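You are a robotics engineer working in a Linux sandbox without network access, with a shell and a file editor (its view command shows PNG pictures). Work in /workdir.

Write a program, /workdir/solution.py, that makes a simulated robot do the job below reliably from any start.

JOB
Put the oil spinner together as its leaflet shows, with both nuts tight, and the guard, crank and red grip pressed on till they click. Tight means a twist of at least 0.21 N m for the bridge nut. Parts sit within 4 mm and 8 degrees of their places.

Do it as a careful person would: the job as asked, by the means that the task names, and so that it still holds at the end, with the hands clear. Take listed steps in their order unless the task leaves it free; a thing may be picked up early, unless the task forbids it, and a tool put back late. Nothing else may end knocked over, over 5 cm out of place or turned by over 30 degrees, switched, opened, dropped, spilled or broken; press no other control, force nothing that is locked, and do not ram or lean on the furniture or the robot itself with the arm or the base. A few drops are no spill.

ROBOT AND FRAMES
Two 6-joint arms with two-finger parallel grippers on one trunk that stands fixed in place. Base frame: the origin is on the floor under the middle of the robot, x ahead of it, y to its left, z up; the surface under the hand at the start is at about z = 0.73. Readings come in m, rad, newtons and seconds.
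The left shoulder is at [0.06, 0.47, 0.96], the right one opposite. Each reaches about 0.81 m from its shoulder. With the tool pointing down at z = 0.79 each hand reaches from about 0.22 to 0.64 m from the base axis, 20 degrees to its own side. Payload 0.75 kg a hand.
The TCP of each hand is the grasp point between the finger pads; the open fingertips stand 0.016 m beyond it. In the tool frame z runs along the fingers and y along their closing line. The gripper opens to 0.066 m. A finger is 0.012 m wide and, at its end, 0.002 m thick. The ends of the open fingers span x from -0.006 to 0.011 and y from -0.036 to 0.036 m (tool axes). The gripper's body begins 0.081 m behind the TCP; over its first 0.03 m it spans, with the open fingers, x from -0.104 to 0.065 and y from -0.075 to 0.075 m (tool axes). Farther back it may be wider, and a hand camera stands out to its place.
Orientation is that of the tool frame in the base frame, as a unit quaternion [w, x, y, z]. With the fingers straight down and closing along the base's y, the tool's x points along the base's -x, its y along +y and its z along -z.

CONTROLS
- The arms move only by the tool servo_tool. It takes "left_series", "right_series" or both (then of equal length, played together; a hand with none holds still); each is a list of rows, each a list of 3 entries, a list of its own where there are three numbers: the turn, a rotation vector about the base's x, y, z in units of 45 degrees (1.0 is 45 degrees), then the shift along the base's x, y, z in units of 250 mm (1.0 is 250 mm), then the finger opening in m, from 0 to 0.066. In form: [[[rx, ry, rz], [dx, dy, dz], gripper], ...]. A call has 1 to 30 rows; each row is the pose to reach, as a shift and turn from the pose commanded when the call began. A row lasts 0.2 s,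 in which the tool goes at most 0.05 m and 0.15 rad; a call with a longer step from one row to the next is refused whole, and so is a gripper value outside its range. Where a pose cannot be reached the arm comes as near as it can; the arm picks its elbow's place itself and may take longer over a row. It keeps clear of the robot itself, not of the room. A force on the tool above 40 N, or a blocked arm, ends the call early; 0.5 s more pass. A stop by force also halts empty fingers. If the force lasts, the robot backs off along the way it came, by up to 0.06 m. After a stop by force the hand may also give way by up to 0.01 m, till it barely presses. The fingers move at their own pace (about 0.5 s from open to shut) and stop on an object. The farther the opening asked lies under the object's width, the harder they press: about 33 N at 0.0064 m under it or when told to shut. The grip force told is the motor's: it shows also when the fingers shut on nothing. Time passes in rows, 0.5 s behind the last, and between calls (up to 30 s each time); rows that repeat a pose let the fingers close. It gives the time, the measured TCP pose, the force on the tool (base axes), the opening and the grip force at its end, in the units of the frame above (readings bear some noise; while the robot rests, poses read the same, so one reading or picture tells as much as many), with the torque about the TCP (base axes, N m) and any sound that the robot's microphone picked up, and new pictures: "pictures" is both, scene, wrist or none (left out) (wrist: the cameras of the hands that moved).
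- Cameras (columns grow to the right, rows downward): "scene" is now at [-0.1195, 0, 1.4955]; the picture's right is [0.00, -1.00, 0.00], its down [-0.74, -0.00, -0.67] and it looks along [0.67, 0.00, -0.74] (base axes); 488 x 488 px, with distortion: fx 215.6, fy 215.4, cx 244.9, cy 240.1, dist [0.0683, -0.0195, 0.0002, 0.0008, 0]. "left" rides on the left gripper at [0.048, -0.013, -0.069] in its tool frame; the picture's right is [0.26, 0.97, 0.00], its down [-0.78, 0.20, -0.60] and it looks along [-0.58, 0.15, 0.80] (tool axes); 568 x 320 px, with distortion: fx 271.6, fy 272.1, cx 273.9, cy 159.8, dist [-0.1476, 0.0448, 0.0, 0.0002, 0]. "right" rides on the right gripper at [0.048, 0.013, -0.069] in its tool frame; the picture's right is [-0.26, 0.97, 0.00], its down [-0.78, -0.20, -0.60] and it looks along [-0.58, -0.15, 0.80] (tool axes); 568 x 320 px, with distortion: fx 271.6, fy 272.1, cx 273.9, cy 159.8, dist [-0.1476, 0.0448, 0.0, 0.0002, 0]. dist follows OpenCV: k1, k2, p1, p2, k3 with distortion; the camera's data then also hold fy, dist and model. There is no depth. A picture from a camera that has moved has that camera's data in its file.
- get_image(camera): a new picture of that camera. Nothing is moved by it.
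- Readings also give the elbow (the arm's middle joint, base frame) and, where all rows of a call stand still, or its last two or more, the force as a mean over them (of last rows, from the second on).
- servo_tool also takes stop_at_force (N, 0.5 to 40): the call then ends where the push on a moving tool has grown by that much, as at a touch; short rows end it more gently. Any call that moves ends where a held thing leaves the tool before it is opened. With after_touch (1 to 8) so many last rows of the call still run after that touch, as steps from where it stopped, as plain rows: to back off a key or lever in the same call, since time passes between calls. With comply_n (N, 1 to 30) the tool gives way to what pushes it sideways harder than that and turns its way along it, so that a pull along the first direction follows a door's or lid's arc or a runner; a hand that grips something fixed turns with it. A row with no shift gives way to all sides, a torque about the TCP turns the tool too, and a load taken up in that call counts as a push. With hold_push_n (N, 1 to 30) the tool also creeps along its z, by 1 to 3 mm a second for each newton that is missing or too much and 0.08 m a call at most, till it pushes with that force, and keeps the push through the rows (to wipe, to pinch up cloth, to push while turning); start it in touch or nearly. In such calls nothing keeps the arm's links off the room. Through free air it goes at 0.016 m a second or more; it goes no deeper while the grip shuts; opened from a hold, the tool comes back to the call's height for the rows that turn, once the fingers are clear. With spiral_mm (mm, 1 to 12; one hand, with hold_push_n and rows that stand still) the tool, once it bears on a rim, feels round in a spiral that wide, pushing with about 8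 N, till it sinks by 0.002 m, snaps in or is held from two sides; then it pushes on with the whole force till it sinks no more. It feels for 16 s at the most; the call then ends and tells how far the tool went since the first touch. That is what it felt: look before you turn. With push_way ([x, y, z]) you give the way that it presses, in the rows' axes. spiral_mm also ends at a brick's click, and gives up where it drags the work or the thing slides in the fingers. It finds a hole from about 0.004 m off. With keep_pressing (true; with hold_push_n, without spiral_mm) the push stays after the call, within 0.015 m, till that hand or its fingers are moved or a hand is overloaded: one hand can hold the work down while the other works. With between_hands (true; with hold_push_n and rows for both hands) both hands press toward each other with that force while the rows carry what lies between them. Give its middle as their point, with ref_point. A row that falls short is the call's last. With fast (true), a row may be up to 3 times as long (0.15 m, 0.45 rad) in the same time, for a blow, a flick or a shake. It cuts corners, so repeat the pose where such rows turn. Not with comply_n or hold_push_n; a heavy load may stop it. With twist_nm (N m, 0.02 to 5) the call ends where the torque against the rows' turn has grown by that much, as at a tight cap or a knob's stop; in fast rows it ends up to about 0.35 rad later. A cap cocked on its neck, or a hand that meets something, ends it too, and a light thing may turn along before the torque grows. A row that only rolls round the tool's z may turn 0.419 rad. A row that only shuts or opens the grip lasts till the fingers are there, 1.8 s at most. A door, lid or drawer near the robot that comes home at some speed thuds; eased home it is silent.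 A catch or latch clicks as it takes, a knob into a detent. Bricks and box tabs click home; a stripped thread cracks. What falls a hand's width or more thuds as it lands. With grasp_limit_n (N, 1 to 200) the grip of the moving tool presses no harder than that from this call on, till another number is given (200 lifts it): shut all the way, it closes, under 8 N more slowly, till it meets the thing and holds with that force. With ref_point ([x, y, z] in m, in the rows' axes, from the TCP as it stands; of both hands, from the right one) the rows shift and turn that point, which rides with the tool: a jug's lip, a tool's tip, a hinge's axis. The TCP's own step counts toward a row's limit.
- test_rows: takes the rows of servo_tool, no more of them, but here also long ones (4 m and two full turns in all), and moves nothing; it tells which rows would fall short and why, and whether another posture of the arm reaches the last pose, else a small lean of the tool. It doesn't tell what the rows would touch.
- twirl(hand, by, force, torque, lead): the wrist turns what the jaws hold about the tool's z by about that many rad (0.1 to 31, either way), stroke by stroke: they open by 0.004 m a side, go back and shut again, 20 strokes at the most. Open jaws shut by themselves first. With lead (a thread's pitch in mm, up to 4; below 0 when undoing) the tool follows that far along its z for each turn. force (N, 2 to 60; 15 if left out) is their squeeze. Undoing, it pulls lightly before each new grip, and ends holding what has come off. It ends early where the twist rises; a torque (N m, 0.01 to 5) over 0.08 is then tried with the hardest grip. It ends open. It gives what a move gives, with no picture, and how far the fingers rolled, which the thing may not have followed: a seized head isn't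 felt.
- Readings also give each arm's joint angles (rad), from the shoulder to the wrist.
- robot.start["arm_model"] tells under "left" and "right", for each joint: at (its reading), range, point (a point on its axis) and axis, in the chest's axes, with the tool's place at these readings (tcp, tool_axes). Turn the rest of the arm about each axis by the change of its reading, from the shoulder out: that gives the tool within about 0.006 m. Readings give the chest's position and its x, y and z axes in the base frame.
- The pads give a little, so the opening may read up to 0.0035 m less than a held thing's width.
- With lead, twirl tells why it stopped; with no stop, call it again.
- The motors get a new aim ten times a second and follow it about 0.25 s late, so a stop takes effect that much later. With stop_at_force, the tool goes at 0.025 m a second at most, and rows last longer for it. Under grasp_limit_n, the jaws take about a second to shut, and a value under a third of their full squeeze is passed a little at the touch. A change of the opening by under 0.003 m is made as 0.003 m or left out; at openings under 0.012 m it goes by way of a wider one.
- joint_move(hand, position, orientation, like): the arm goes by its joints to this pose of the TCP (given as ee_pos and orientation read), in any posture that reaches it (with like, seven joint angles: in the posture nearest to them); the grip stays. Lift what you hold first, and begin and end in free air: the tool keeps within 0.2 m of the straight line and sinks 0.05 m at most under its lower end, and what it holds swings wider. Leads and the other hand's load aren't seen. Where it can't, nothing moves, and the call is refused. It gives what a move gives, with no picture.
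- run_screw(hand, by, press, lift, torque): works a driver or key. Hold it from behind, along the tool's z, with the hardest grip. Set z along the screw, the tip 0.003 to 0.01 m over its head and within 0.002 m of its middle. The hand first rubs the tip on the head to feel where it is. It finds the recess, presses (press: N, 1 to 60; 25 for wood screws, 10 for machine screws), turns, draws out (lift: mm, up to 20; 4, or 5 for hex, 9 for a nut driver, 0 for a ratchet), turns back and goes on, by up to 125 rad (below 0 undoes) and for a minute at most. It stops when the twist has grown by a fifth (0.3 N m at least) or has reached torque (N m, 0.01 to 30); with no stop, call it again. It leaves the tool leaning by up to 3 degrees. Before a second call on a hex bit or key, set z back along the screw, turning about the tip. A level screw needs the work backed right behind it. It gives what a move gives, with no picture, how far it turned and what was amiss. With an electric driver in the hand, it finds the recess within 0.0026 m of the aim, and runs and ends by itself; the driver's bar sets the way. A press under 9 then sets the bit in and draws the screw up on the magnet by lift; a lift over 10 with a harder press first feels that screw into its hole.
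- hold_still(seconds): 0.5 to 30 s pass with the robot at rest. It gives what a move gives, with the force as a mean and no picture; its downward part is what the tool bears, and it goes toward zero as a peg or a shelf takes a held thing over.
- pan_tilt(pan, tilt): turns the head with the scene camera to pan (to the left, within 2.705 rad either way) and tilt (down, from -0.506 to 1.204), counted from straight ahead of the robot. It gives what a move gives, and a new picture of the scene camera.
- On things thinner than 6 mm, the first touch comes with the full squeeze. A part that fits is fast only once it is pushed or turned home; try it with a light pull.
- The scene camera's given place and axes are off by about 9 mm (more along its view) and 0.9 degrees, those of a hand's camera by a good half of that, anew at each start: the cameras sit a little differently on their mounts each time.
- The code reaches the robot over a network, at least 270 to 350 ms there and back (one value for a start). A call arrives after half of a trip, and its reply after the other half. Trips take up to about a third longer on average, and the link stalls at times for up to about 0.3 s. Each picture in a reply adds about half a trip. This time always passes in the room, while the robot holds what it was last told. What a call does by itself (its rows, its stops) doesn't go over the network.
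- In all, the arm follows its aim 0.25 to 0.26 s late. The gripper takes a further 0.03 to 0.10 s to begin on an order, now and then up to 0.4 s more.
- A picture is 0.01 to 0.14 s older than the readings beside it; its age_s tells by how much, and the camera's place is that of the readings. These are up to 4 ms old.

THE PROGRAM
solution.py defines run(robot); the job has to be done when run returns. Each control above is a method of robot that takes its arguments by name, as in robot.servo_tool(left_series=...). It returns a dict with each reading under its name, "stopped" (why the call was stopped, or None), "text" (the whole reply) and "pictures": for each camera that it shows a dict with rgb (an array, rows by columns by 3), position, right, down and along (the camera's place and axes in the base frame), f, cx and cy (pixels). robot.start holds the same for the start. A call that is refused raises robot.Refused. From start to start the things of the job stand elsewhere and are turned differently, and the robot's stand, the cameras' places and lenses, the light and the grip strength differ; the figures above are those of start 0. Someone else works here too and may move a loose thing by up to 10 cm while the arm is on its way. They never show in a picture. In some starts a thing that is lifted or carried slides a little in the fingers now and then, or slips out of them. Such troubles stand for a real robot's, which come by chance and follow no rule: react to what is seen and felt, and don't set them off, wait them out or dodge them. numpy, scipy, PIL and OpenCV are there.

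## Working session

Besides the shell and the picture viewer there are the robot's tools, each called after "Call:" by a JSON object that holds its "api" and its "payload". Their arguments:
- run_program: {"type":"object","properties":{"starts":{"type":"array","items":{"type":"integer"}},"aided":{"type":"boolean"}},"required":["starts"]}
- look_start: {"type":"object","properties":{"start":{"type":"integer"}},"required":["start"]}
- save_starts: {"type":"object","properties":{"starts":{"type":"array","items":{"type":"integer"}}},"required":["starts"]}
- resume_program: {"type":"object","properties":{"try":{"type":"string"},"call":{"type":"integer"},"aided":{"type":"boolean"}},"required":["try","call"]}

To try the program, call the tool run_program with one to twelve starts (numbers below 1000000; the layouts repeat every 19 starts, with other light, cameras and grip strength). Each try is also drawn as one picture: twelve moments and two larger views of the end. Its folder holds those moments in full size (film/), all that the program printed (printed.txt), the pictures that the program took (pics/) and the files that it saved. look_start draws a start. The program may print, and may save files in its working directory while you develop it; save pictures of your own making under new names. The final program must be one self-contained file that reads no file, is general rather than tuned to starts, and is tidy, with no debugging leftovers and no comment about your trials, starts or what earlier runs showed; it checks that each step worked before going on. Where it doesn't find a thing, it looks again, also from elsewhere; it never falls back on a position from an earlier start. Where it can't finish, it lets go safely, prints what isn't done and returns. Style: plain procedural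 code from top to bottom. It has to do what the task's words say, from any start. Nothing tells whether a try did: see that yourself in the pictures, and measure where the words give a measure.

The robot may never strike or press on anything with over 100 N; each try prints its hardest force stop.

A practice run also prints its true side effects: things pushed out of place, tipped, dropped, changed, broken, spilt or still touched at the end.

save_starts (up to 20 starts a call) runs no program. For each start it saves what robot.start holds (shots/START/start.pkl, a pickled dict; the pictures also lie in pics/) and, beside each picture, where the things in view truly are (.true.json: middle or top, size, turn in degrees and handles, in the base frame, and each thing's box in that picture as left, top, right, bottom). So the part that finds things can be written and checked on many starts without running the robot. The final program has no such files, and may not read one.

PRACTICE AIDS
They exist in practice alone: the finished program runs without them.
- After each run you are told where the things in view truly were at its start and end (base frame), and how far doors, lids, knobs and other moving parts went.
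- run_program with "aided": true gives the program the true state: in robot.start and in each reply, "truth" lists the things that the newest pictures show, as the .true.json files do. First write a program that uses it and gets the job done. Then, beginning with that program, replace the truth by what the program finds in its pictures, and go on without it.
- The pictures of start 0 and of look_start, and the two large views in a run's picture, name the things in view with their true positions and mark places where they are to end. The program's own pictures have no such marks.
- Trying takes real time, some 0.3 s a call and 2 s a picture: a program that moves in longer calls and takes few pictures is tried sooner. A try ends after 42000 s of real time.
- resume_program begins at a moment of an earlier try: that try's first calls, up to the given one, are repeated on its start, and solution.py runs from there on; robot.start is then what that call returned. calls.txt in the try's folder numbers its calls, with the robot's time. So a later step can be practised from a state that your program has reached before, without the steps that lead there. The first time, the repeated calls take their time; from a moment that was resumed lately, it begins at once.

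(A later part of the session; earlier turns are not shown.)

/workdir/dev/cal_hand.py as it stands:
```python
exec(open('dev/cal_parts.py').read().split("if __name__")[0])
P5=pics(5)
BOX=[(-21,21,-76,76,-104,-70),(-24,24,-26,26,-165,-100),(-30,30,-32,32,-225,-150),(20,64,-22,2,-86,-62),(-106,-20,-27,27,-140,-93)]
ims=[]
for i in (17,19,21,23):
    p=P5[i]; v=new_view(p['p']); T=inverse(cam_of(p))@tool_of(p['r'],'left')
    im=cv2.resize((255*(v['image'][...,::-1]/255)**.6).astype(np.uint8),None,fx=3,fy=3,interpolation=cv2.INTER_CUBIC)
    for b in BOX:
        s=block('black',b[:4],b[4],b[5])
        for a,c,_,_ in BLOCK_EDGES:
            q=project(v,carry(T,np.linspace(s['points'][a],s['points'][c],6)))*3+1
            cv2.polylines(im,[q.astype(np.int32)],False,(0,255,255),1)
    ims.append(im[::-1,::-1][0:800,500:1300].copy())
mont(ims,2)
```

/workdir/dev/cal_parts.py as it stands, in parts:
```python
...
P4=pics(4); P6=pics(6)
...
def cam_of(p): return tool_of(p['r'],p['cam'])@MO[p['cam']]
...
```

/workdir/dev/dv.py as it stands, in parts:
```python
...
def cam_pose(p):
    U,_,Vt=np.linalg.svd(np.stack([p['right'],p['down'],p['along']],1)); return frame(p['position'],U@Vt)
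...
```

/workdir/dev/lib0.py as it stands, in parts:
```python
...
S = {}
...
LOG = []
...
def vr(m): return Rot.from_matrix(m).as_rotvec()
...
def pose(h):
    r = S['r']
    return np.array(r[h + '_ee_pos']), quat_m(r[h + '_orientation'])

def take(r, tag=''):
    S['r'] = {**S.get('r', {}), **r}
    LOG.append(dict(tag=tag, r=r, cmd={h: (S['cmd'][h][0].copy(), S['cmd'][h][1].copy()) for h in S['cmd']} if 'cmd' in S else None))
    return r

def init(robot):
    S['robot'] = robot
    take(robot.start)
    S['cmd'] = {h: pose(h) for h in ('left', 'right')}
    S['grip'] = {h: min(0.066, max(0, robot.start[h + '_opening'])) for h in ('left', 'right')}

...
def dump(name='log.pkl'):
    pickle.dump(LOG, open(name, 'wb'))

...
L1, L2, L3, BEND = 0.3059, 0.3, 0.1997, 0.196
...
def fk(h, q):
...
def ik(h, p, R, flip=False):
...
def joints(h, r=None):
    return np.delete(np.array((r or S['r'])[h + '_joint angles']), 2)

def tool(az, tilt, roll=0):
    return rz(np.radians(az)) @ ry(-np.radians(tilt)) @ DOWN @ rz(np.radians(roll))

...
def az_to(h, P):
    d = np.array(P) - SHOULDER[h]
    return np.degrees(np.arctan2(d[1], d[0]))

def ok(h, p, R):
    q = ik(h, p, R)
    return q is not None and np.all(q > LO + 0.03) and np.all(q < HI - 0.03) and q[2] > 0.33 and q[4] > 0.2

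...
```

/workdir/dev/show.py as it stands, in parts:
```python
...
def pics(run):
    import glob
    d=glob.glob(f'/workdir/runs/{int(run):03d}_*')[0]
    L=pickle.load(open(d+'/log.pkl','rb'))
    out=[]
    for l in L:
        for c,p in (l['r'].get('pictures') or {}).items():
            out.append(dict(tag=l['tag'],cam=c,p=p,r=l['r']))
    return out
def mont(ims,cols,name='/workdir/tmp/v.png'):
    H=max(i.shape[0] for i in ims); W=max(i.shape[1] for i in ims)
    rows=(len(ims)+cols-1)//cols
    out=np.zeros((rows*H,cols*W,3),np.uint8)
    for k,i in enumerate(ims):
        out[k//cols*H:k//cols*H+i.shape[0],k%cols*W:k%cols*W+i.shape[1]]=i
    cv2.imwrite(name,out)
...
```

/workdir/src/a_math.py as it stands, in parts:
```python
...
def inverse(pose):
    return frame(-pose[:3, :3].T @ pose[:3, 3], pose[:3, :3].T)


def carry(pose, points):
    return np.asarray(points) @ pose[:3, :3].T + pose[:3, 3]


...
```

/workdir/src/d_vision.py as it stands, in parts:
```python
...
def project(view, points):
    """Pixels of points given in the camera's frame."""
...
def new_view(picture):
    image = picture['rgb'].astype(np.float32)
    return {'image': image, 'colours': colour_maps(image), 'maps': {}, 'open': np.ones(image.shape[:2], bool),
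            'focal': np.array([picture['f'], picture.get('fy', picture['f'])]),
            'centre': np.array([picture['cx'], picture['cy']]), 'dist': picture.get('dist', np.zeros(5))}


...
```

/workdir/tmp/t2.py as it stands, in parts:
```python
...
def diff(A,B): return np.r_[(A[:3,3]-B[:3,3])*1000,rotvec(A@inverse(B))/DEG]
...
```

View /workdir/tmp/v1.png

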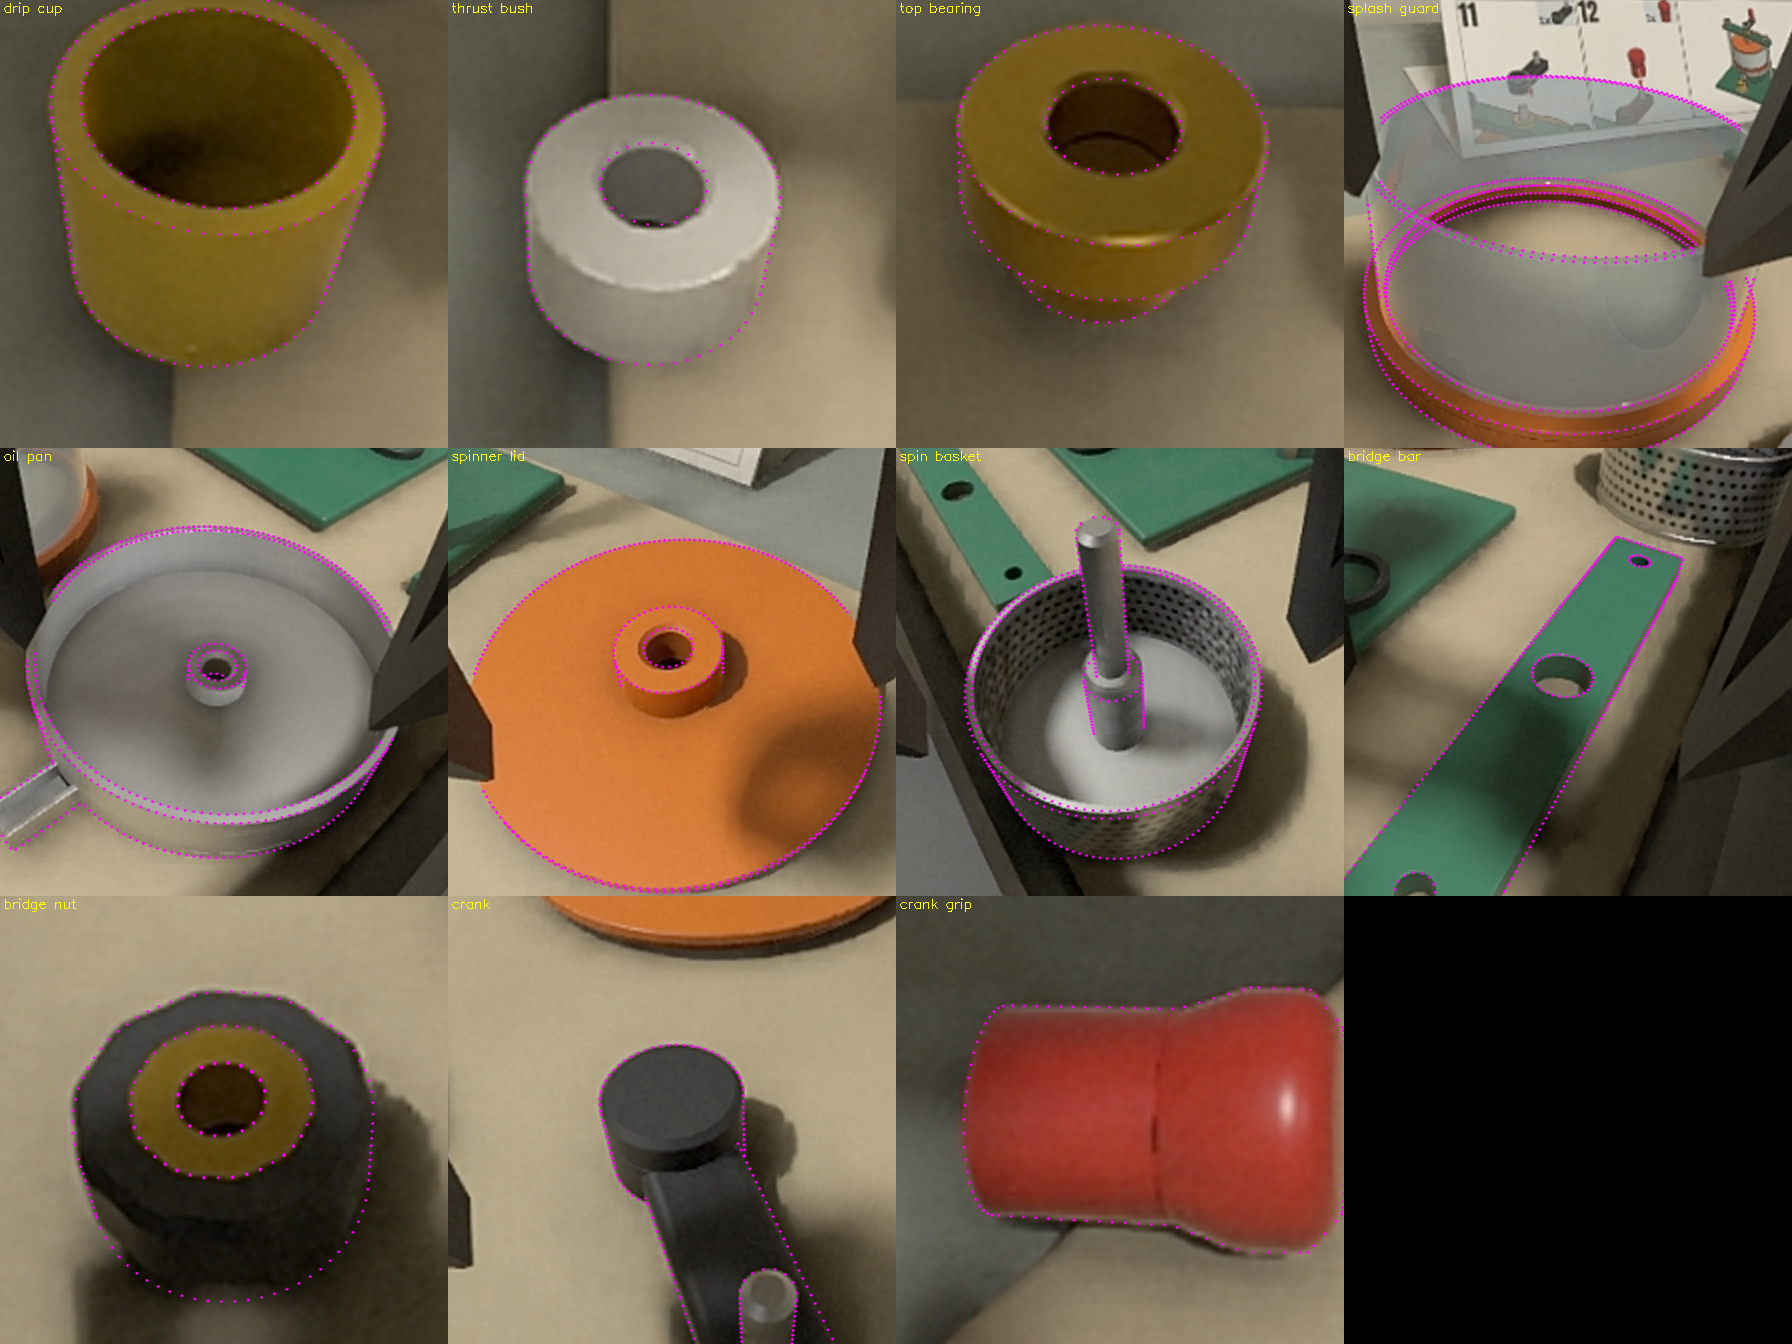

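View /workdir/tmp/v.png

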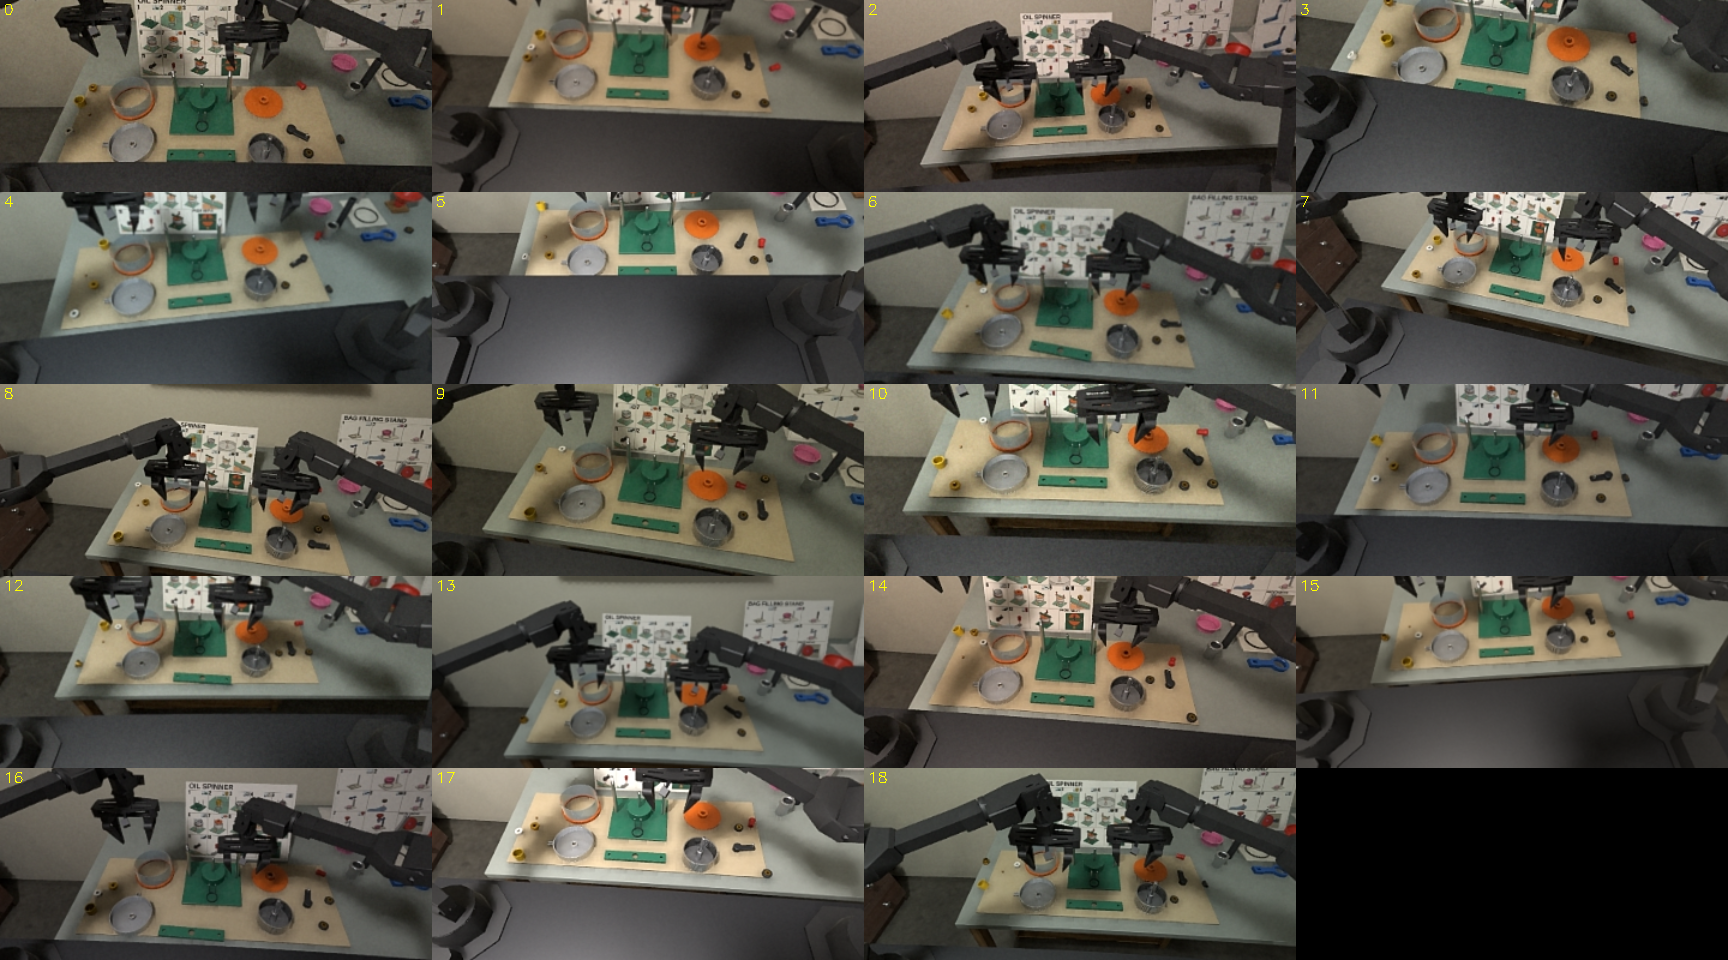

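```bash
cd /workdir && python - <<'EOF'
import re
s=open('dev/show.py').read()
s=s.replace("    for l in L:\n","    R={}\n    for l in L:\n        R={**R,**l['r']}\n").replace("r=l['r']))","r=R))")
open('dev/show.py','w').write(s)
EOF
python dev/cal_hand.py && python - <<'EOF'
import cv2
im=cv2.imread('/workdir/tmp/v.png'); cv2.imwrite('/workdir/tmp/v1.png',cv2.resize(im,None,fx=.7,fy=.7,interpolation=cv2.INTER_AREA))
EOF
python - <<'EOF'
import os; os.chdir('/workdir')
exec(open('dev/cal_parts.py').read().split("if __name__")[0])
import pickle
st=pickle.load(open('shots/0/start.pkl','rb'))
print([k for k in st]); print(st['text'][:1500])
P5=pics(5)
p=P5[17]; v=new_view(p['p']); C=inverse(cam_of(p))
im=cv2.resize((255*(v['image'][...,::-1]/255)**.6).astype(np.uint8),None,fx=4,fy=4,interpolation=cv2.INTER_CUBIC)
for x,z,c in((.14,.83,(0,255,255)),(.16,.81,(255,0,255)),(.12,.83,(0,255,0))):
    q=project(v,carry(C,np.linspace([x,.2,z],[x,.6,z],9)))*4+1.5
    cv2.polylines(im,[q.astype(np.int32)],False,c,1)
a=im[::-1,::-1][780:,:900].copy()
ims=[a]
for i in (15,35,36):
    p=P4[i]; v=new_view(p['p']); C=inverse(cam_of(p))
    im=cv2.resize((255*(v['image'][...,::-1]/255)**.6).astype(np.uint8),None,fx=1.5,fy=1.5,interpolation=cv2.INTER_CUBIC)
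    ims.append(im[::-1,::-1].copy())
# platform edge in scene pictures
for s in (0,1,5,10,12,17):
    p=pickle.load(open(f'shots/{s}/start.pkl','rb'))['pictures']['scene']
    g=p['rgb'].astype(float).mean(2)[:,235:255].mean(1)
    v=new_view(p); C=cam_pose(p)
    xs=np.arange(.1,.3,.001); u=project(v,carry(inverse(C),np.stack([xs,0*xs+.13,0*xs+.738],1)))
    prof=cv2.remap(v['image'],u[None].astype(np.float32),None,cv2.INTER_LINEAR)[0]
    k=np.argmax(np.abs(np.diff(prof,axis=0)).sum(1)[:130]); print(s,p['position'],xs[k])
mont(ims,2)
EOF
```

```text
['stopped', 'text', 't', 'left_ee_pos', 'left_orientation', 'left_ft_force', 'left_wrist_torque', 'left_opening', 'left_finger_force', 'left_joint angles', 'left_elbow', 'right_ee_pos', 'right_orientation', 'right_ft_force', 'right_wrist_torque', 'right_opening', 'right_finger_force', 'right_joint angles', 'right_elbow', 'chest position', 'chest axes', 'head pan, tilt', 'pictures', 'arm_model']
t: 0.0
left_ee_pos: [0.3495, 0.2287, 1.0736]
left_orientation: [-0.005, 0.001, 1.0, 0.004]
left_ft_force: [-1.1, 0.5, 0.2]
left_wrist_torque: [0.0, 0.0, -0.01]
left_opening: 0.066
left_finger_force: 0.1
left_joint angles: [0.695, 0.07, 0.0, 1.442, 0.002, 1.644, 0.691]
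left_elbow: [0.122, 0.4191, 1.2551]
right_ee_pos: [0.3388, -0.098, 1.0397]
right_orientation: [-0.005, -0.001, 1.0, -0.008]
right_ft_force: [0.9, 0.6, -0.1]
right_wrist_torque: [-0.01, -0.02, -0.03]
right_opening: 0.066
right_finger_force: 0.0
right_joint angles: [0.929, 0.393, 0.0, 1.096, 0.0, 1.674, 0.925]
right_elbow: [0.162, -0.3341, 1.214]
chest position: [0.0, -0.0001, 0.9601]
chest axes: [[1.0, 0.0, 0.0], [0.0, 1.0, 0.0], [0.0, 0.0, 1.0]]
head pan, tilt: [0.0, 0.836]
0 [-0.119  0.     1.496] 0.12200000000000003
1 [-0.13   0.004  1.483] 0.2080000000000001
5 [-0.139 -0.     1.474] 0.22900000000000012
10 [-0.124  0.002  1.49 ] 0.22800000000000012
12 [-0.123 -0.001  1.49 ] 0.13400000000000004
17 [-0.13   0.006  1.483] 0.22200000000000011
```

View /workdir/tmp/v1.png

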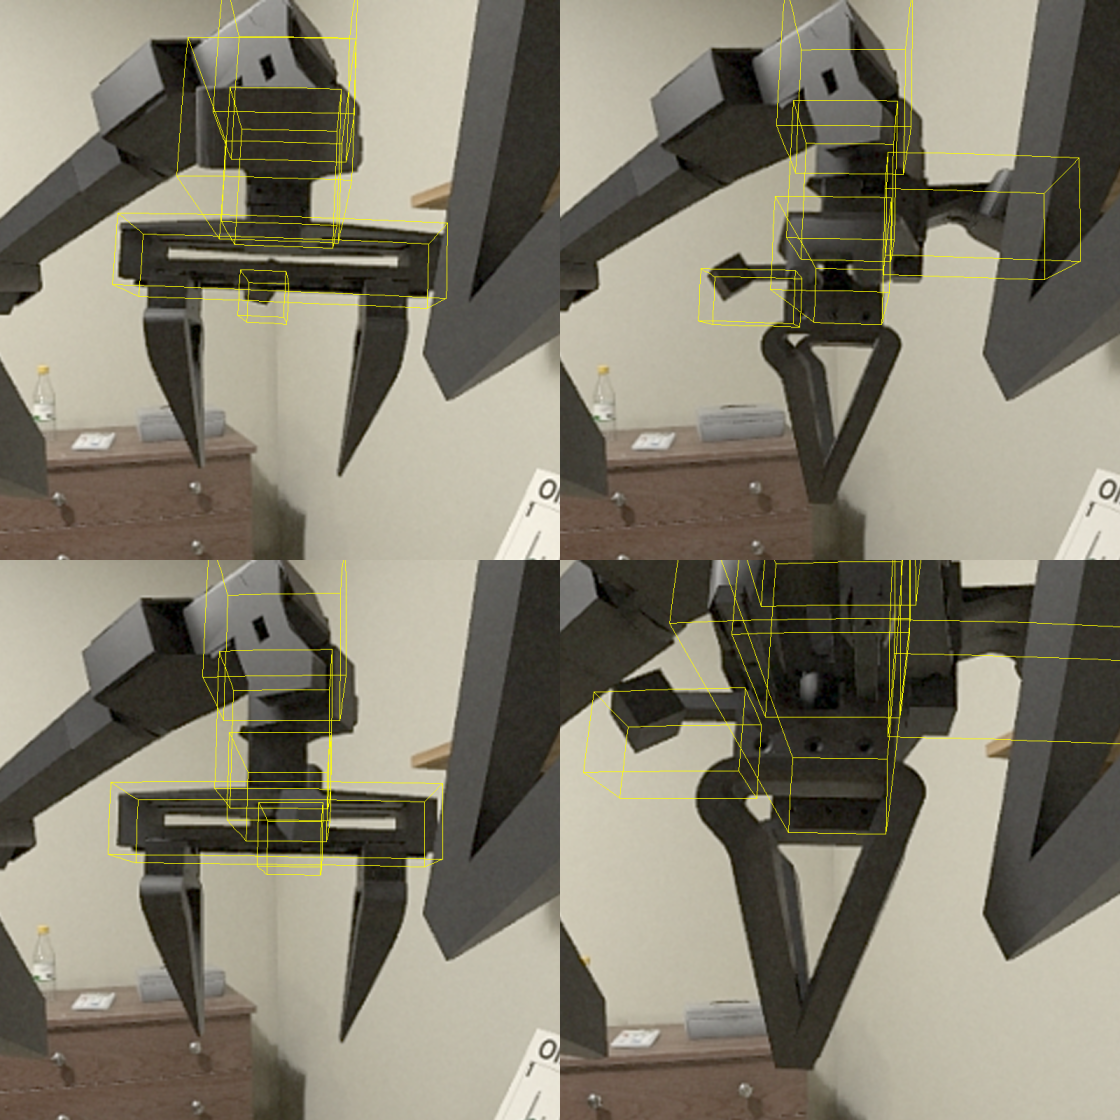

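View /workdir/tmp/v.png

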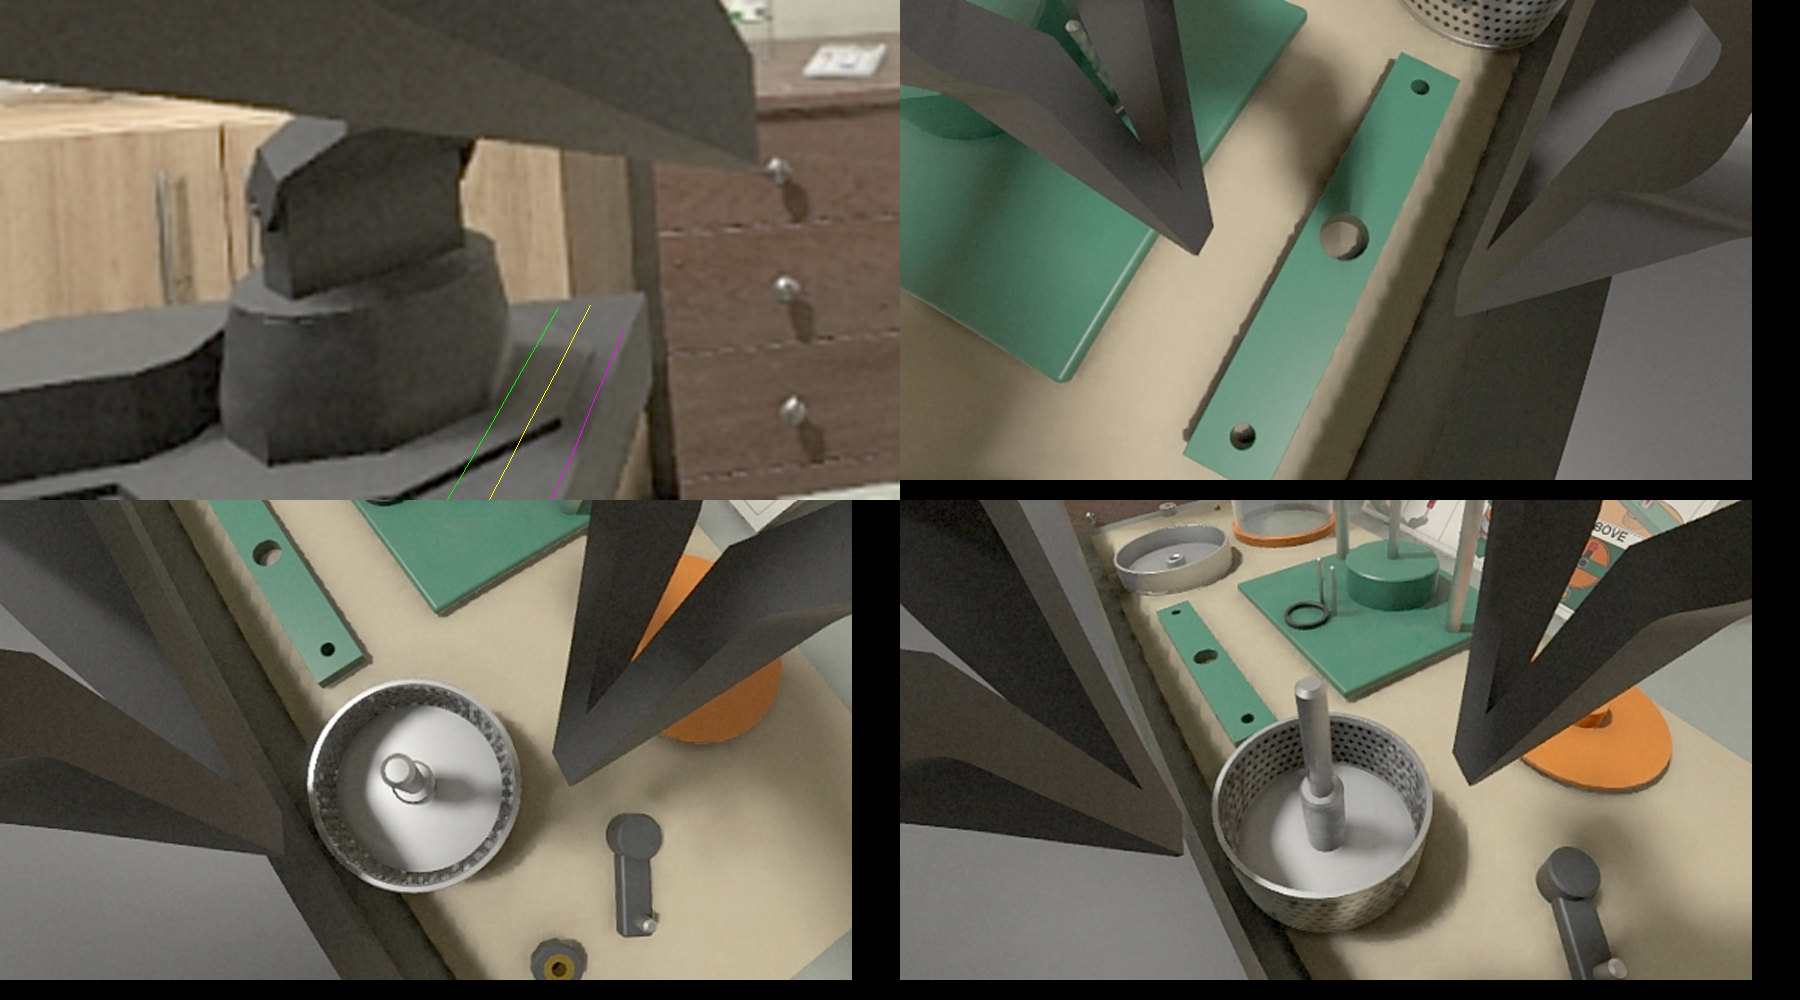

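```bash
cd /workdir && df -h . | tail -1 && cat > dev/exp6.py <<'EOF'

def jm(h, q, hold, tag, speed=1.0):
    q0 = S['q'][h]
    p0, R0 = fk(h, q0)
    n = 1
    while True:
        P = [fk(h, q0 + (q - q0) * i / n) for i in range(n + 1)]
        if all(np.linalg.norm(a[0] - b[0]) < .04 * speed and np.linalg.norm(vr(a[1] @ b[1].T)) < .13 * speed for a, b in zip(P, P[1:])): break
        n += 1
    rows = [[list(vr(R @ R0.T) / (np.pi / 4)), list((p - p0) / .25), .066] for p, R in P[1:]]
    r = S['robot'].servo_tool(**{h + '_series': rows + [rows[-1]] * hold})
    take(r, tag); LOG[-1]['q'] = q.copy(); LOG[-1]['h'] = h; LOG[-1]['hold'] = hold
    S['q'][h] = q.copy()
    if r['stopped'] or any('reach' in k for k in r): print(r['text'][:300])
def run(robot):
    init(robot)
    np.set_printoptions(suppress=True, linewidth=200, precision=3)
    rng = np.random.default_rng(1); S['q'] = {}
    for h, s in (('left', 1), ('right', -1)):
        p = np.array([.33, s * .47, 1.1]); q = ik(h, p, tool(0, 10)); x, y, z, w = Rot.from_matrix(tool(0, 10)).as_quat()
        r = robot.joint_move(hand=h, position=list(p), orientation=[w, x, y, z], like=list(np.insert(q, 2, 0))); take(r)
        print(h, q, (q - joints(h)) * 1000, r['t']); S['q'][h] = q
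    for h, s in (('left', 1), ('right', -1)):
        home = S['q'][h].copy()
        for k in range(45):
            while True:
                p = np.array([rng.uniform(.25, .52), s * rng.uniform(-.1, .45), rng.uniform(.98, 1.08)])
                R = tool(az_to(h, p) + rng.uniform(-60, 60), rng.uniform(0, 55))
                if ok(h, p, R) and ik(h, p, R)[4] > .4 and ik(h, p, R)[2] > .5: break
            q = ik(h, p, R); jm(h, q, (0, 3)[k % 2], 'big')
            sg = rng.choice([-1, 1], 6)
            q = q + sg * .04; jm(h, q, (0, 3)[k % 2], 'mid', .15)
            if k % 9 < 2:
                for i in range(12):
                    q = q - sg * .004; jm(h, q, (0, 3)[k % 2], 'small')
        jm(h, home, 0, 'home')
    dump()
EOF
cat dev/lib0.py dev/exp6.py > solution.py
```

```text
/dev/vda        252G  1.7G   80G   2% /
```

Call:
{"api": "run_program", "payload": {"starts": [2,8], "aided": true}}

```text
start 2: the program ran to its end; ended at 811 s after 424 calls; force stops 0; side effects: none; picture: runs/010_start2/film.png
truly, at the start (base frame, m): drip cup middle [0.587, 0.353, 0.751], turned -96.0 degrees; oil pan middle [0.423, 0.248, 0.752], turned 180.0 degrees; thrust bush middle [0.646, 0.369, 0.745], turned -15.0 degrees; spin basket middle [0.418, -0.185, 0.797], turned -90.0 degrees; spinner lid middle [0.568, -0.188, 0.75], turned 12.0 degrees; bridge bar middle [0.388, 0.02, 0.744], turned -90.0 degrees; top bearing middle [0.517, 0.384, 0.748], turned 73.0 degrees; splash guard middle [0.596, 0.226, 0.771], turned -81.0 degrees; bridge nut middle [0.448, -0.277, 0.745], turned 41.0 degrees; bridge nut middle [0.374, -0.367, 0.745], turned -90.0 degrees; crank middle [0.513, -0.367, 0.752], turned 71.0 degrees; crank grip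 middle [0.586, -0.299, 0.749], turned 144.0 degrees; beige work board middle [0.508, 0.02, 0.738], turned -90.0 degrees; spinner base middle [0.559, 0.02, 0.827], turned -90.0 degrees
truly, at the end (base frame, m): drip cup middle [0.587, 0.353, 0.751], turned -96.0 degrees; oil pan middle [0.423, 0.248, 0.752], turned 180.0 degrees; thrust bush middle [0.646, 0.369, 0.745], turned -15.0 degrees; spin basket middle [0.418, -0.185, 0.797], turned -90.0 degrees; spinner lid middle [0.568, -0.188, 0.75], turned 12.0 degrees; bridge bar middle [0.388, 0.02, 0.744], turned -90.0 degrees; top bearing middle [0.517, 0.384, 0.748], turned 73.0 degrees; splash guard middle [0.596, 0.226, 0.771], turned -81.0 degrees; bridge nut middle [0.448, -0.277, 0.745], turned 41.0 degrees; bridge nut middle [0.374, -0.367, 0.745], turned -90.0 degrees; crank middle [0.513, -0.367, 0.752], turned 71.0 degrees; crank grip middle [0.586, -0.299, 0.749], turned 144.0 degrees; bag spout middle [0.628, -0.505, 0.763], turned -90.0 degrees
left [-0.    -0.401  1.848 -0.     1.521 -0.   ] [ -2.    -17.308   2.816  -0.     -4.448  -5.   ] 1.9
right [ 0.    -0.401  1.848  0.     1.521  0.   ] [ -2.    -15.308   2.816   2.     -6.448   3.   ] 4.0

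start 8: the program ran to its end; ended at 805 s after 424 calls; force stops 0; side effects: none; picture: runs/010_start8/film.png
truly, at the start (base frame, m): drip cup middle [0.367, 0.411, 0.751], turned -46.0 degrees; oil pan middle [0.423, 0.248, 0.752], turned 180.0 degrees; thrust bush middle [0.656, 0.448, 0.745], turned 140.0 degrees; spin basket middle [0.418, -0.185, 0.797], turned -90.0 degrees; spinner lid middle [0.597, -0.231, 0.75], turned -2.0 degrees; bridge bar middle [0.388, 0.02, 0.744], turned -90.0 degrees; top bearing middle [0.549, 0.371, 0.748], turned -54.0 degrees; splash guard middle [0.593, 0.245, 0.771], turned -90.0 degrees; bridge nut middle [0.51, -0.34, 0.745], turned -48.0 degrees; bridge nut middle [0.574, -0.383, 0.745], turned -129.0 degrees; crank middle [0.44, -0.327, 0.752], turned 179.0 degrees; crank grip middle [0.751, -0.392, 0.741], turned -10.0 degrees; beige work board middle [0.508, 0.02, 0.738], turned -90.0 degrees; spinner base middle [0.559, 0.02, 0.827], turned -90.0 degrees
truly, at the end (base frame, m): drip cup middle [0.367, 0.411, 0.751], turned -46.0 degrees; oil pan middle [0.423, 0.248, 0.752], turned 180.0 degrees; thrust bush middle [0.656, 0.448, 0.745], turned 140.0 degrees; spin basket middle [0.418, -0.185, 0.797], turned -90.0 degrees; spinner lid middle [0.597, -0.231, 0.75], turned -2.0 degrees; bridge bar middle [0.388, 0.02, 0.744], turned -90.0 degrees; top bearing middle [0.549, 0.371, 0.748], turned -54.0 degrees; splash guard middle [0.593, 0.245, 0.771], turned -90.0 degrees; bridge nut middle [0.51, -0.34, 0.745], turned -48.0 degrees; bridge nut middle [0.574, -0.383, 0.745], turned -129.0 degrees; crank middle [0.44, -0.327, 0.752], turned 179.0 degrees; crank grip middle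 [0.751, -0.392, 0.741], turned -10.0 degrees; bag spout middle [0.628, -0.505, 0.763], turned -90.0 degrees
left [-0.    -0.401  1.848 -0.     1.521 -0.   ] [ -2.    -15.308  -0.184  -0.     -4.448  -0.   ] 1.9
right [ 0.    -0.401  1.848  0.     1.521  0.   ] [ -3.    -17.308   2.816   0.     -8.448  -3.   ] 3.9
```

```bash
cd /workdir && cat > dev/an6.py <<'EOF'
exec(open('dev/lib0.py').read())
np.set_printoptions(suppress=True, linewidth=200, precision=1)
import matplotlib
EOF
python dev/an6.py; cat > dev/an6.py <<'EOF'
exec(open('dev/lib0.py').read())
np.set_printoptions(suppress=True, linewidth=200, precision=1)
def lev(h,q):
    # dz/dq for tcp, wrist
    out=[]
    for i in range(6):
        d=np.zeros(6); d[i]=1e-4
        (p0,R0),(p1,R1)=fk(h,q),fk(h,q+d)
        out.append([((p1-R1[:,2]*L3)-(p0-R0[:,2]*L3))[2]/1e-4,(R1-R0)[2,2]/1e-4,(R1-R0)[2,0]/1e-4])
    return np.array(out)
for s in (2,8):
    L=[l for l in pickle.load(open(f'runs/010_start{s}/log.pkl','rb')) if 'q' in l]
    for h in ('left','right'):
        M=[l for l in L if l['h']==h]
        Q=np.array([l['q'] for l in M]); J=np.array([joints(h,l['r']) for l in M]); E=(Q-J)*1000
        dQ=np.sign(np.diff(Q,axis=0,prepend=Q[:1])); G=np.array([lev(h,q) for q in J])
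        for hold in (0,3):
          for tag in ('mid','big'):
            k=np.array([l['tag']==tag and l['hold']==hold for l in M])
            out=[]
            for i in range(6):
                A=np.c_[dQ[k,i],G[k,i,:2],np.ones(k.sum())]; c=np.linalg.solve(A.T@A+np.eye(4)*1e-3,A.T@E[k,i])
                out.append(f"{c} {np.std(E[k,i]-A@c):.1f}")
            if (s,h) in((2,'left'),(8,'right')): print(s,h,hold,tag,' | '.join(out))
        if s==2 and h=='left':
            for l,e,dj in zip(M[1:28],E[1:],np.diff(J,axis=0)*1000): print(l['tag'],l['hold'],e.round(),dj.round())
EOF
python dev/an6.py
```

```text
2 left 0 mid [ 1.5  0.  -0.   2.6] 2.6 | [11.3 33.1 -0.4 -2.1] 4.7 | [ 8.5 15.3  2.  -7.5] 3.2 | [ 3.6  0.   2.5 -1.6] 3.3 | [3.4 0.  4.6 4.3] 3.5 | [ 4.   0.  -0.   5.1] 4.9
2 left 0 big [1. 0. 0. 2.] 3.9 | [ 9.3 28.7  3.3  1.1] 4.3 | [  7.8 -28.6   0.3 -21.3] 5.0 | [ 3.1  0.  13.  -0.8] 3.6 | [ 4.3 -0.  10.1  6.6] 5.0 | [ 4.   0.  -0.   4.2] 5.2
2 left 3 mid [ 3.  -0.   0.   1.6] 1.8 | [10.5 48.2 -6.7  1.1] 3.9 | [ 7.3 60.2  6.2  7.2] 4.3 | [ 3.   0.   8.7 -0.5] 2.3 | [ 2.1 -0.  10.3  4.9] 4.5 | [ 2.8 -0.  -0.   2.6] 2.9
2 left 3 big [-0.4  0.  -0.   1.7] 4.7 | [ 9.5 38.7  4.3  1.7] 5.2 | [  4.  272.2  11.5  72.6] 6.9 | [ 3.1 -0.   4.5 -0.5] 3.1 | [ 1.5 -0.  13.   5.1] 4.5 | [ 1.3  0.  -0.   3.6] 6.3
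mid 0 [ -0. -13. -17.   1.  -8.  -3.] [ 49. -23. -28.  29. -35. -23.]
small 0 [ -4.  -9. -12.  -2.  -4.   1.] [ 0.  0. -1. -1.  0.  0.]
small 0 [-3. -5. -8. -4.  0.  3.] [-5.  0.  0. -2.  0.  2.]
small 0 [-2. -1. -5. -8.  4.  7.] [-5.  0.  1.  0.  0.  0.]
small 0 [-2. -6. -1. -7. -3.  4.] [-4.  9.  0. -5. 11.  7.]
small 0 [-1. -5.  3. -7. -4.  8.] [-5.  3.  0. -4.  5.  0.]
small 0 [-3. -1.  3. -6. -2.  7.] [-2.  0.  4. -5.  2.  5.]
small 0 [-2. -4.  0. -6. -6.  2.] [-5.  7.  7. -4.  8.  9.]
small 0 [-2. -4.  2. -5. -2.  1.] [-4.  4.  2. -5.  0.  5.]
small 0 [-3. -0. -1. -4.  2.  3.] [-3.  0.  7. -5.  0.  2.]
small 0 [-0. -1.  0. -6.  0.  4.] [-7.  5.  3. -2.  6.  3.]
small 0 [-0. -0.  0. -7.  1.  6.] [-4.  3.  4. -3.  3.  2.]
small 0 [ 1.  2. -3. -7.  1. 10.] [-5.  2.  7. -4.  4.  0.]
big 3 [ -1. -12.  -5.  11.  -1.  -8.] [  393.   775. -1175.   573.   267. -2051.]
mid 3 [  2. -38.   4.  -3.  -9.   0.] [ 37. -14.  31. -26. -32.  32.]
small 3 [ -2. -34.  -4.   1.  -2.  -4.] [ 0.  0.  4.  0. -3.  0.]
small 3 [ -2. -30.  -8.   4.   2.  -6.] [-4.  0.  0.  1.  0. -2.]
small 3 [ -3. -24. -12.   8.   6.  -6.] [-3. -2.  0.  0.  0. -4.]
small 3 [ -3. -20. -14.   3.   2.  -2.] [-4.  0. -2.  9.  8. -8.]
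small 3 [ -4. -16. -18.   7.   6.  -2.] [-3.  0.  0.  0.  0. -4.]
small 3 [ -2. -12. -12.   6.   1.  -6.] [ -6.   0. -10.   5.   9.   0.]
small 3 [ -3.  -8. -16.   8.   5.  -5.] [-3.  0.  0.  2.  0. -5.]
small 3 [ -3.  -6. -16.   8.   4.  -9.] [-4.  2. -4.  4.  5.  0.]
small 3 [ -2. -11.  -8.   6.  -3.  -3.] [ -5.   9. -12.   6.  11. -10.]
small 3 [ -3. -10.  -9.  10.  -1.  -3.] [-3.  3. -3.  0.  2. -4.]
small 3 [ -1.  -6. -13.   8.  -0.  -7.] [-6.  0.  0.  6.  3.  0.]
small 3 [ -2.  -8. -17.   5.   2.   1.] [ -3.   6.   0.   7.   2. -12.]
8 right 0 mid [ 3.3 -0.   0.  -0.7] 2.0 | [11.2 35.2  6.5 -1.6] 3.6 | [  8.  -46.3  -6.3 -22.5] 3.4 | [ 4.3  0.  11.6  0.7] 2.3 | [ 3.9  0.   3.8 -1.1] 3.1 | [ 1.5 -0.   0.   0. ] 3.3
8 right 0 big [ 1.2  0.  -0.  -1.6] 2.9 | [10.8 38.8 -1.1  0.8] 3.6 | [   9.2 -124.1    4.2  -43.1] 5.4 | [ 4.7  0.  11.3 -0.2] 3.2 | [ 5.1 -0.   3.8 -0.8] 4.1 | [ 4.4  0.   0.  -1. ] 3.8
8 right 3 mid [ 2.7  0.   0.  -1. ] 1.8 | [ 9.2 64.8  1.3  7.1] 3.3 | [ 7.2 23.2  4.4  0.8] 3.5 | [2.3 0.  8.4 0.7] 2.2 | [ 3.7 -0.   3.5 -1. ] 3.2 | [ 2.3  0.  -0.  -1.2] 3.8
8 right 3 big [ 1.8  0.  -0.  -1.3] 2.8 | [10.5 55.6  3.1  8.2] 3.3 | [ 7.5 86.9  4.8 17. ] 2.9 | [ 2.2  0.  11.3 -0. ] 2.8 | [3.4 0.  0.5 0.3] 3.3 | [ 3.4 -0.  -0.  -1.5] 4.5Traceback (most recent call last):
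  File "/workdir/dev/an6.py", line 3, in <module>
    import matplotlib
ModuleNotFoundError: No module named 'matplotlib'
```

```bash
cd /workdir && cat > dev/exp7.py <<'EOF'

exec(open('/workdir/dev/exp6.py').read().split('def run')[0]) if False else None
def jm(h, q, hold, tag, speed=1.0, g=0.0):
    q0 = S['q'][h]
    p0, R0 = fk(h, q0)
    n = 1
    while True:
        P = [fk(h, q0 + (q - q0) * i / n) for i in range(n + 1)]
        if all(np.linalg.norm(a[0] - b[0]) < .04 * speed and np.linalg.norm(vr(a[1] @ b[1].T)) < .13 * speed for a, b in zip(P, P[1:])): break
        n += 1
    rows = [[list(vr(R @ R0.T) / (np.pi / 4)), list((p - p0) / .25), g] for p, R in P[1:]]
    r = S['robot'].servo_tool(**{h + '_series': rows + [rows[-1]] * hold})
    take(r, tag); LOG[-1]['q'] = q.copy(); LOG[-1]['h'] = h; LOG[-1]['hold'] = hold
    S['q'][h] = q.copy()
    if r['stopped'] or any('reach' in k for k in r): print(r['text'][:300])
    return r
def jac(h, q):
    p, R = fk(h, q)
    return np.array([np.r_[a - p, vr(b @ R.T)] / 1e-5 for a, b in (fk(h, q + d) for d in np.eye(6) * 1e-5)]).T
def run(robot):
    init(robot)
    np.set_printoptions(suppress=True, linewidth=200, precision=1)
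    S['q'] = {}
    for h, s in (('left', 1), ('right', -1)):
        p = np.array([.33, s * .47, 1.1]); q = ik(h, p, tool(0, 10)); x, y, z, w = Rot.from_matrix(tool(0, 10)).as_quat()
        r = robot.joint_move(hand=h, position=list(p), orientation=[w, x, y, z], like=list(np.insert(q, 2, 0))); take(r)
        S['q'][h] = q
    h = 'right'; home = S['q'][h]
    for p, R in (([.68, -.36, .745], tool(-25, 40)), ([.36, -.47, .745], tool(0, 5))):
        p = np.array(p)
        jm(h, ik(h, p + [-.05, 0, .2], R), 0, 'go'); jm(h, ik(h, p + [0, 0, .04], R), 0, 'go')
        jm(h, ik(h, p + [0, 0, .005], R), 3, 'go', .2)
        q0 = S['q'][h]; J = jac(h, q0); p0 = pose(h)[0]
        for F in (0, 3, 6, 9, 12, 15, 18, 21, 24, 27, 15, 0):
            r = jm(h, q0 + J[2] * -F / [43, 265, 227, 78, 37, 10.4], 3, 'press', .2)
            print(F, (pose(h)[0] - p0) * 1000, np.array(r[h + '_mean force']), ((S['q'][h] - joints(h)) * 1000).round(), J.T @ np.r_[r[h + '_mean force'], r[h + '_wrist_torque']])
            if r['stopped'] or r[h + '_mean force'][2] > 28: break
        jm(h, ik(h, p + [-.05, 0, .2], R), 0, 'go')
    dump()
EOF
sed -i '2d' dev/exp7.py; cat dev/lib0.py dev/exp7.py > solution.py
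```

```text
(no output)
```

Call:
{"api": "run_program", "payload": {"starts": [2], "aided": true}}

```text
start 2: the program ran to its end; ended at 58 s after 31 calls; force stops 0; side effects: none; picture: runs/011_start2/film.png
truly, at the start (base frame, m): drip cup middle [0.587, 0.353, 0.751], turned -96.0 degrees; oil pan middle [0.423, 0.248, 0.752], turned 180.0 degrees; thrust bush middle [0.646, 0.369, 0.745], turned -15.0 degrees; spin basket middle [0.418, -0.185, 0.797], turned -90.0 degrees; spinner lid middle [0.568, -0.188, 0.75], turned 12.0 degrees; bridge bar middle [0.388, 0.02, 0.744], turned -90.0 degrees; top bearing middle [0.517, 0.384, 0.748], turned 73.0 degrees; splash guard middle [0.596, 0.226, 0.771], turned -81.0 degrees; bridge nut middle [0.448, -0.277, 0.745], turned 41.0 degrees; bridge nut middle [0.374, -0.367, 0.745], turned -90.0 degrees; crank middle [0.513, -0.367, 0.752], turned 71.0 degrees; crank grip middle [0.586, -0.299, 0.749], turned 144.0 degrees; beige work board middle [0.508, 0.02, 0.738], turned -90.0 degrees; spinner base middle [0.559, 0.02, 0.827], turned -90.0 degrees
truly, at the end (base frame, m): drip cup middle [0.585, 0.354, 0.751], turned -97.0 degrees; oil pan middle [0.419, 0.252, 0.752], turned 179.0 degrees; thrust bush middle [0.644, 0.369, 0.745], turned -16.0 degrees; spin basket middle [0.405, -0.181, 0.797], turned -91.0 degrees; spinner lid middle [0.555, -0.187, 0.75], turned 10.0 degrees; bridge bar middle [0.379, 0.025, 0.744], turned -91.0 degrees; top bearing middle [0.516, 0.386, 0.748], turned 71.0 degrees; splash guard middle [0.591, 0.227, 0.771], turned -82.0 degrees; bridge nut middle [0.433, -0.273, 0.745], turned 40.0 degrees; bridge nut middle [0.357, -0.362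, 0.745], turned -91.0 degrees; crank middle [0.496, -0.364, 0.752], turned 70.0 degrees; crank grip middle [0.571, -0.298, 0.749], turned 176.0 degrees; bag spout middle [0.628, -0.505, 0.763], turned -90.0 degrees; spacer sleeve middle [0.683, -0.575, 0.797], turned -90.0 degrees; ring arm middle [0.603, -0.703, 0.738], turned 0.0 degrees
0 [0. 0. 0.] [-7.5 -1.9 11.6] [-3. 10. -8. -3. -5. 13.] [-0.5 -5.4 -1.3 -0.3  1.1  0. ]
3 [ 0.7  0.  -0.8] [-5.9 -1.2 13.7] [-3. 15. -3.  6.  1.  4.] [-0.2 -7.1 -2.5 -0.7  0.8 -0.1]
6 [ 0.8  0.1 -0.9] [-5.5 -1.5 16.4] [-3. 21.  1.  9.  3. 13.] [-0.3 -8.9 -3.6 -0.8  0.5 -0. ]
9 [ 0.8  0.1 -1. ] [-5.6 -1.5 19.3] [-3. 28.  8.  9.  3. 14.] [ -0.3 -10.8  -4.6  -1.    0.4  -0. ]
12 [ 0.9  0.1 -1.1] [ 1.7  1.7 20.4] [-3. 35. 12. 15.  6.  8.] [  0.7 -12.9  -7.4  -1.4  -0.6   0. ]
15 [ 0.8  0.1 -1. ] [-0.6 -1.  22.7] [-3. 42. 17. 18.  6.  8.] [ -0.5 -14.   -7.5  -1.5  -0.4   0.1]
18 [ 0.8  0.  -1.1] [ 1.4 -0.1 24.4] [-3. 49. 21. 21.  8.  4.] [ -0.2 -15.4  -8.7  -1.8  -0.7   0. ]
21 [ 0.8  0.  -1.1] [ 1.6 -0.3 27.2] [-3. 56. 26. 23.  9.  4.] [ -0.4 -17.3  -9.7  -2.   -0.8   0.1]
24 [ 0.8  0.  -1.2] [ 3.   0.  28.6] [-3. 64. 30. 26. 11.  4.] [ -0.4 -18.3 -10.5  -2.2  -0.8   0. ]
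0 [0. 0. 0.] [ 1. -0.  3.] [  7.  -2.   4.  -2. -10.   7.] [ 0.  -0.9 -0.7 -0.1 -0.  -0.1]
3 [-0.9  0.2 -1. ] [ 0.6 -0.3  2.5] [ 7. -2.  3. -2. -4.  5.] [-0.1 -0.9 -0.7  0.  -0.2  0. ]
6 [-3.9  0.8 -2.6] [ 0.7 -0.6  2.2] [ 5. -2. -2. -2.  2.  2.] [-0.2 -1.  -0.8  0.  -0.4  0.1]
9 [-4.   0.9 -2.8] [ 3.8 -0.9  4.7] [ 5.  1.  0. -2.  3.  5.] [-0.3 -2.  -2.2 -0.1 -0.6 -0. ]
12 [-4.   0.9 -2.8] [ 2.5 -1.   6. ] [ 5.  5.  2. -2.  4.  5.] [-0.4 -2.3 -2.  -0.  -0.5  0. ]
15 [-4.   0.9 -2.8] [ 2.1 -0.3  6.8] [ 5.  8.  4. -2.  6.  5.] [-0.1 -2.7 -2.1 -0.  -0.7 -0. ]
18 [-4.   0.9 -2.8] [ 4.7 -1.7 11.9] [ 5. 11.  6. -2.  7.  5.] [-0.5 -4.5 -3.8 -0.1 -1.1  0. ]
21 [-4.   0.9 -2.9] [ 4.7 -1.6 14.9] [ 5. 15.  8. -2. 11.  5.] [-0.5 -5.2 -4.1 -0.1 -1.   0. ]
24 [-4.   0.8 -2.9] [ 4.5 -0.6 16.2] [ 7. 18. 10. -2. 12.  7.] [-0.1 -5.7 -4.3 -0.1 -1.  -0.1]
27 [-4.   0.9 -3. ] [ 4.2 -1.6 17.8] [ 7. 22. 11. -3. 13.  7.] [-0.4 -6.4 -4.6 -0.1 -1.3 -0. ]
15 [-4.   0.9 -2.9] [ 3.7 -1.8 11.9] [ 5.  8.  4. -2.  6.  7.] [-0.5 -4.2 -3.3 -0.1 -0.8 -0. ]
0 [-3.9  0.8 -2.8] [-0.2 -1.3  5.6] [ 5. -9. -5.  2. -1.  0.] [-0.4 -1.5 -0.5 -0.1  0.1  0. ]
```

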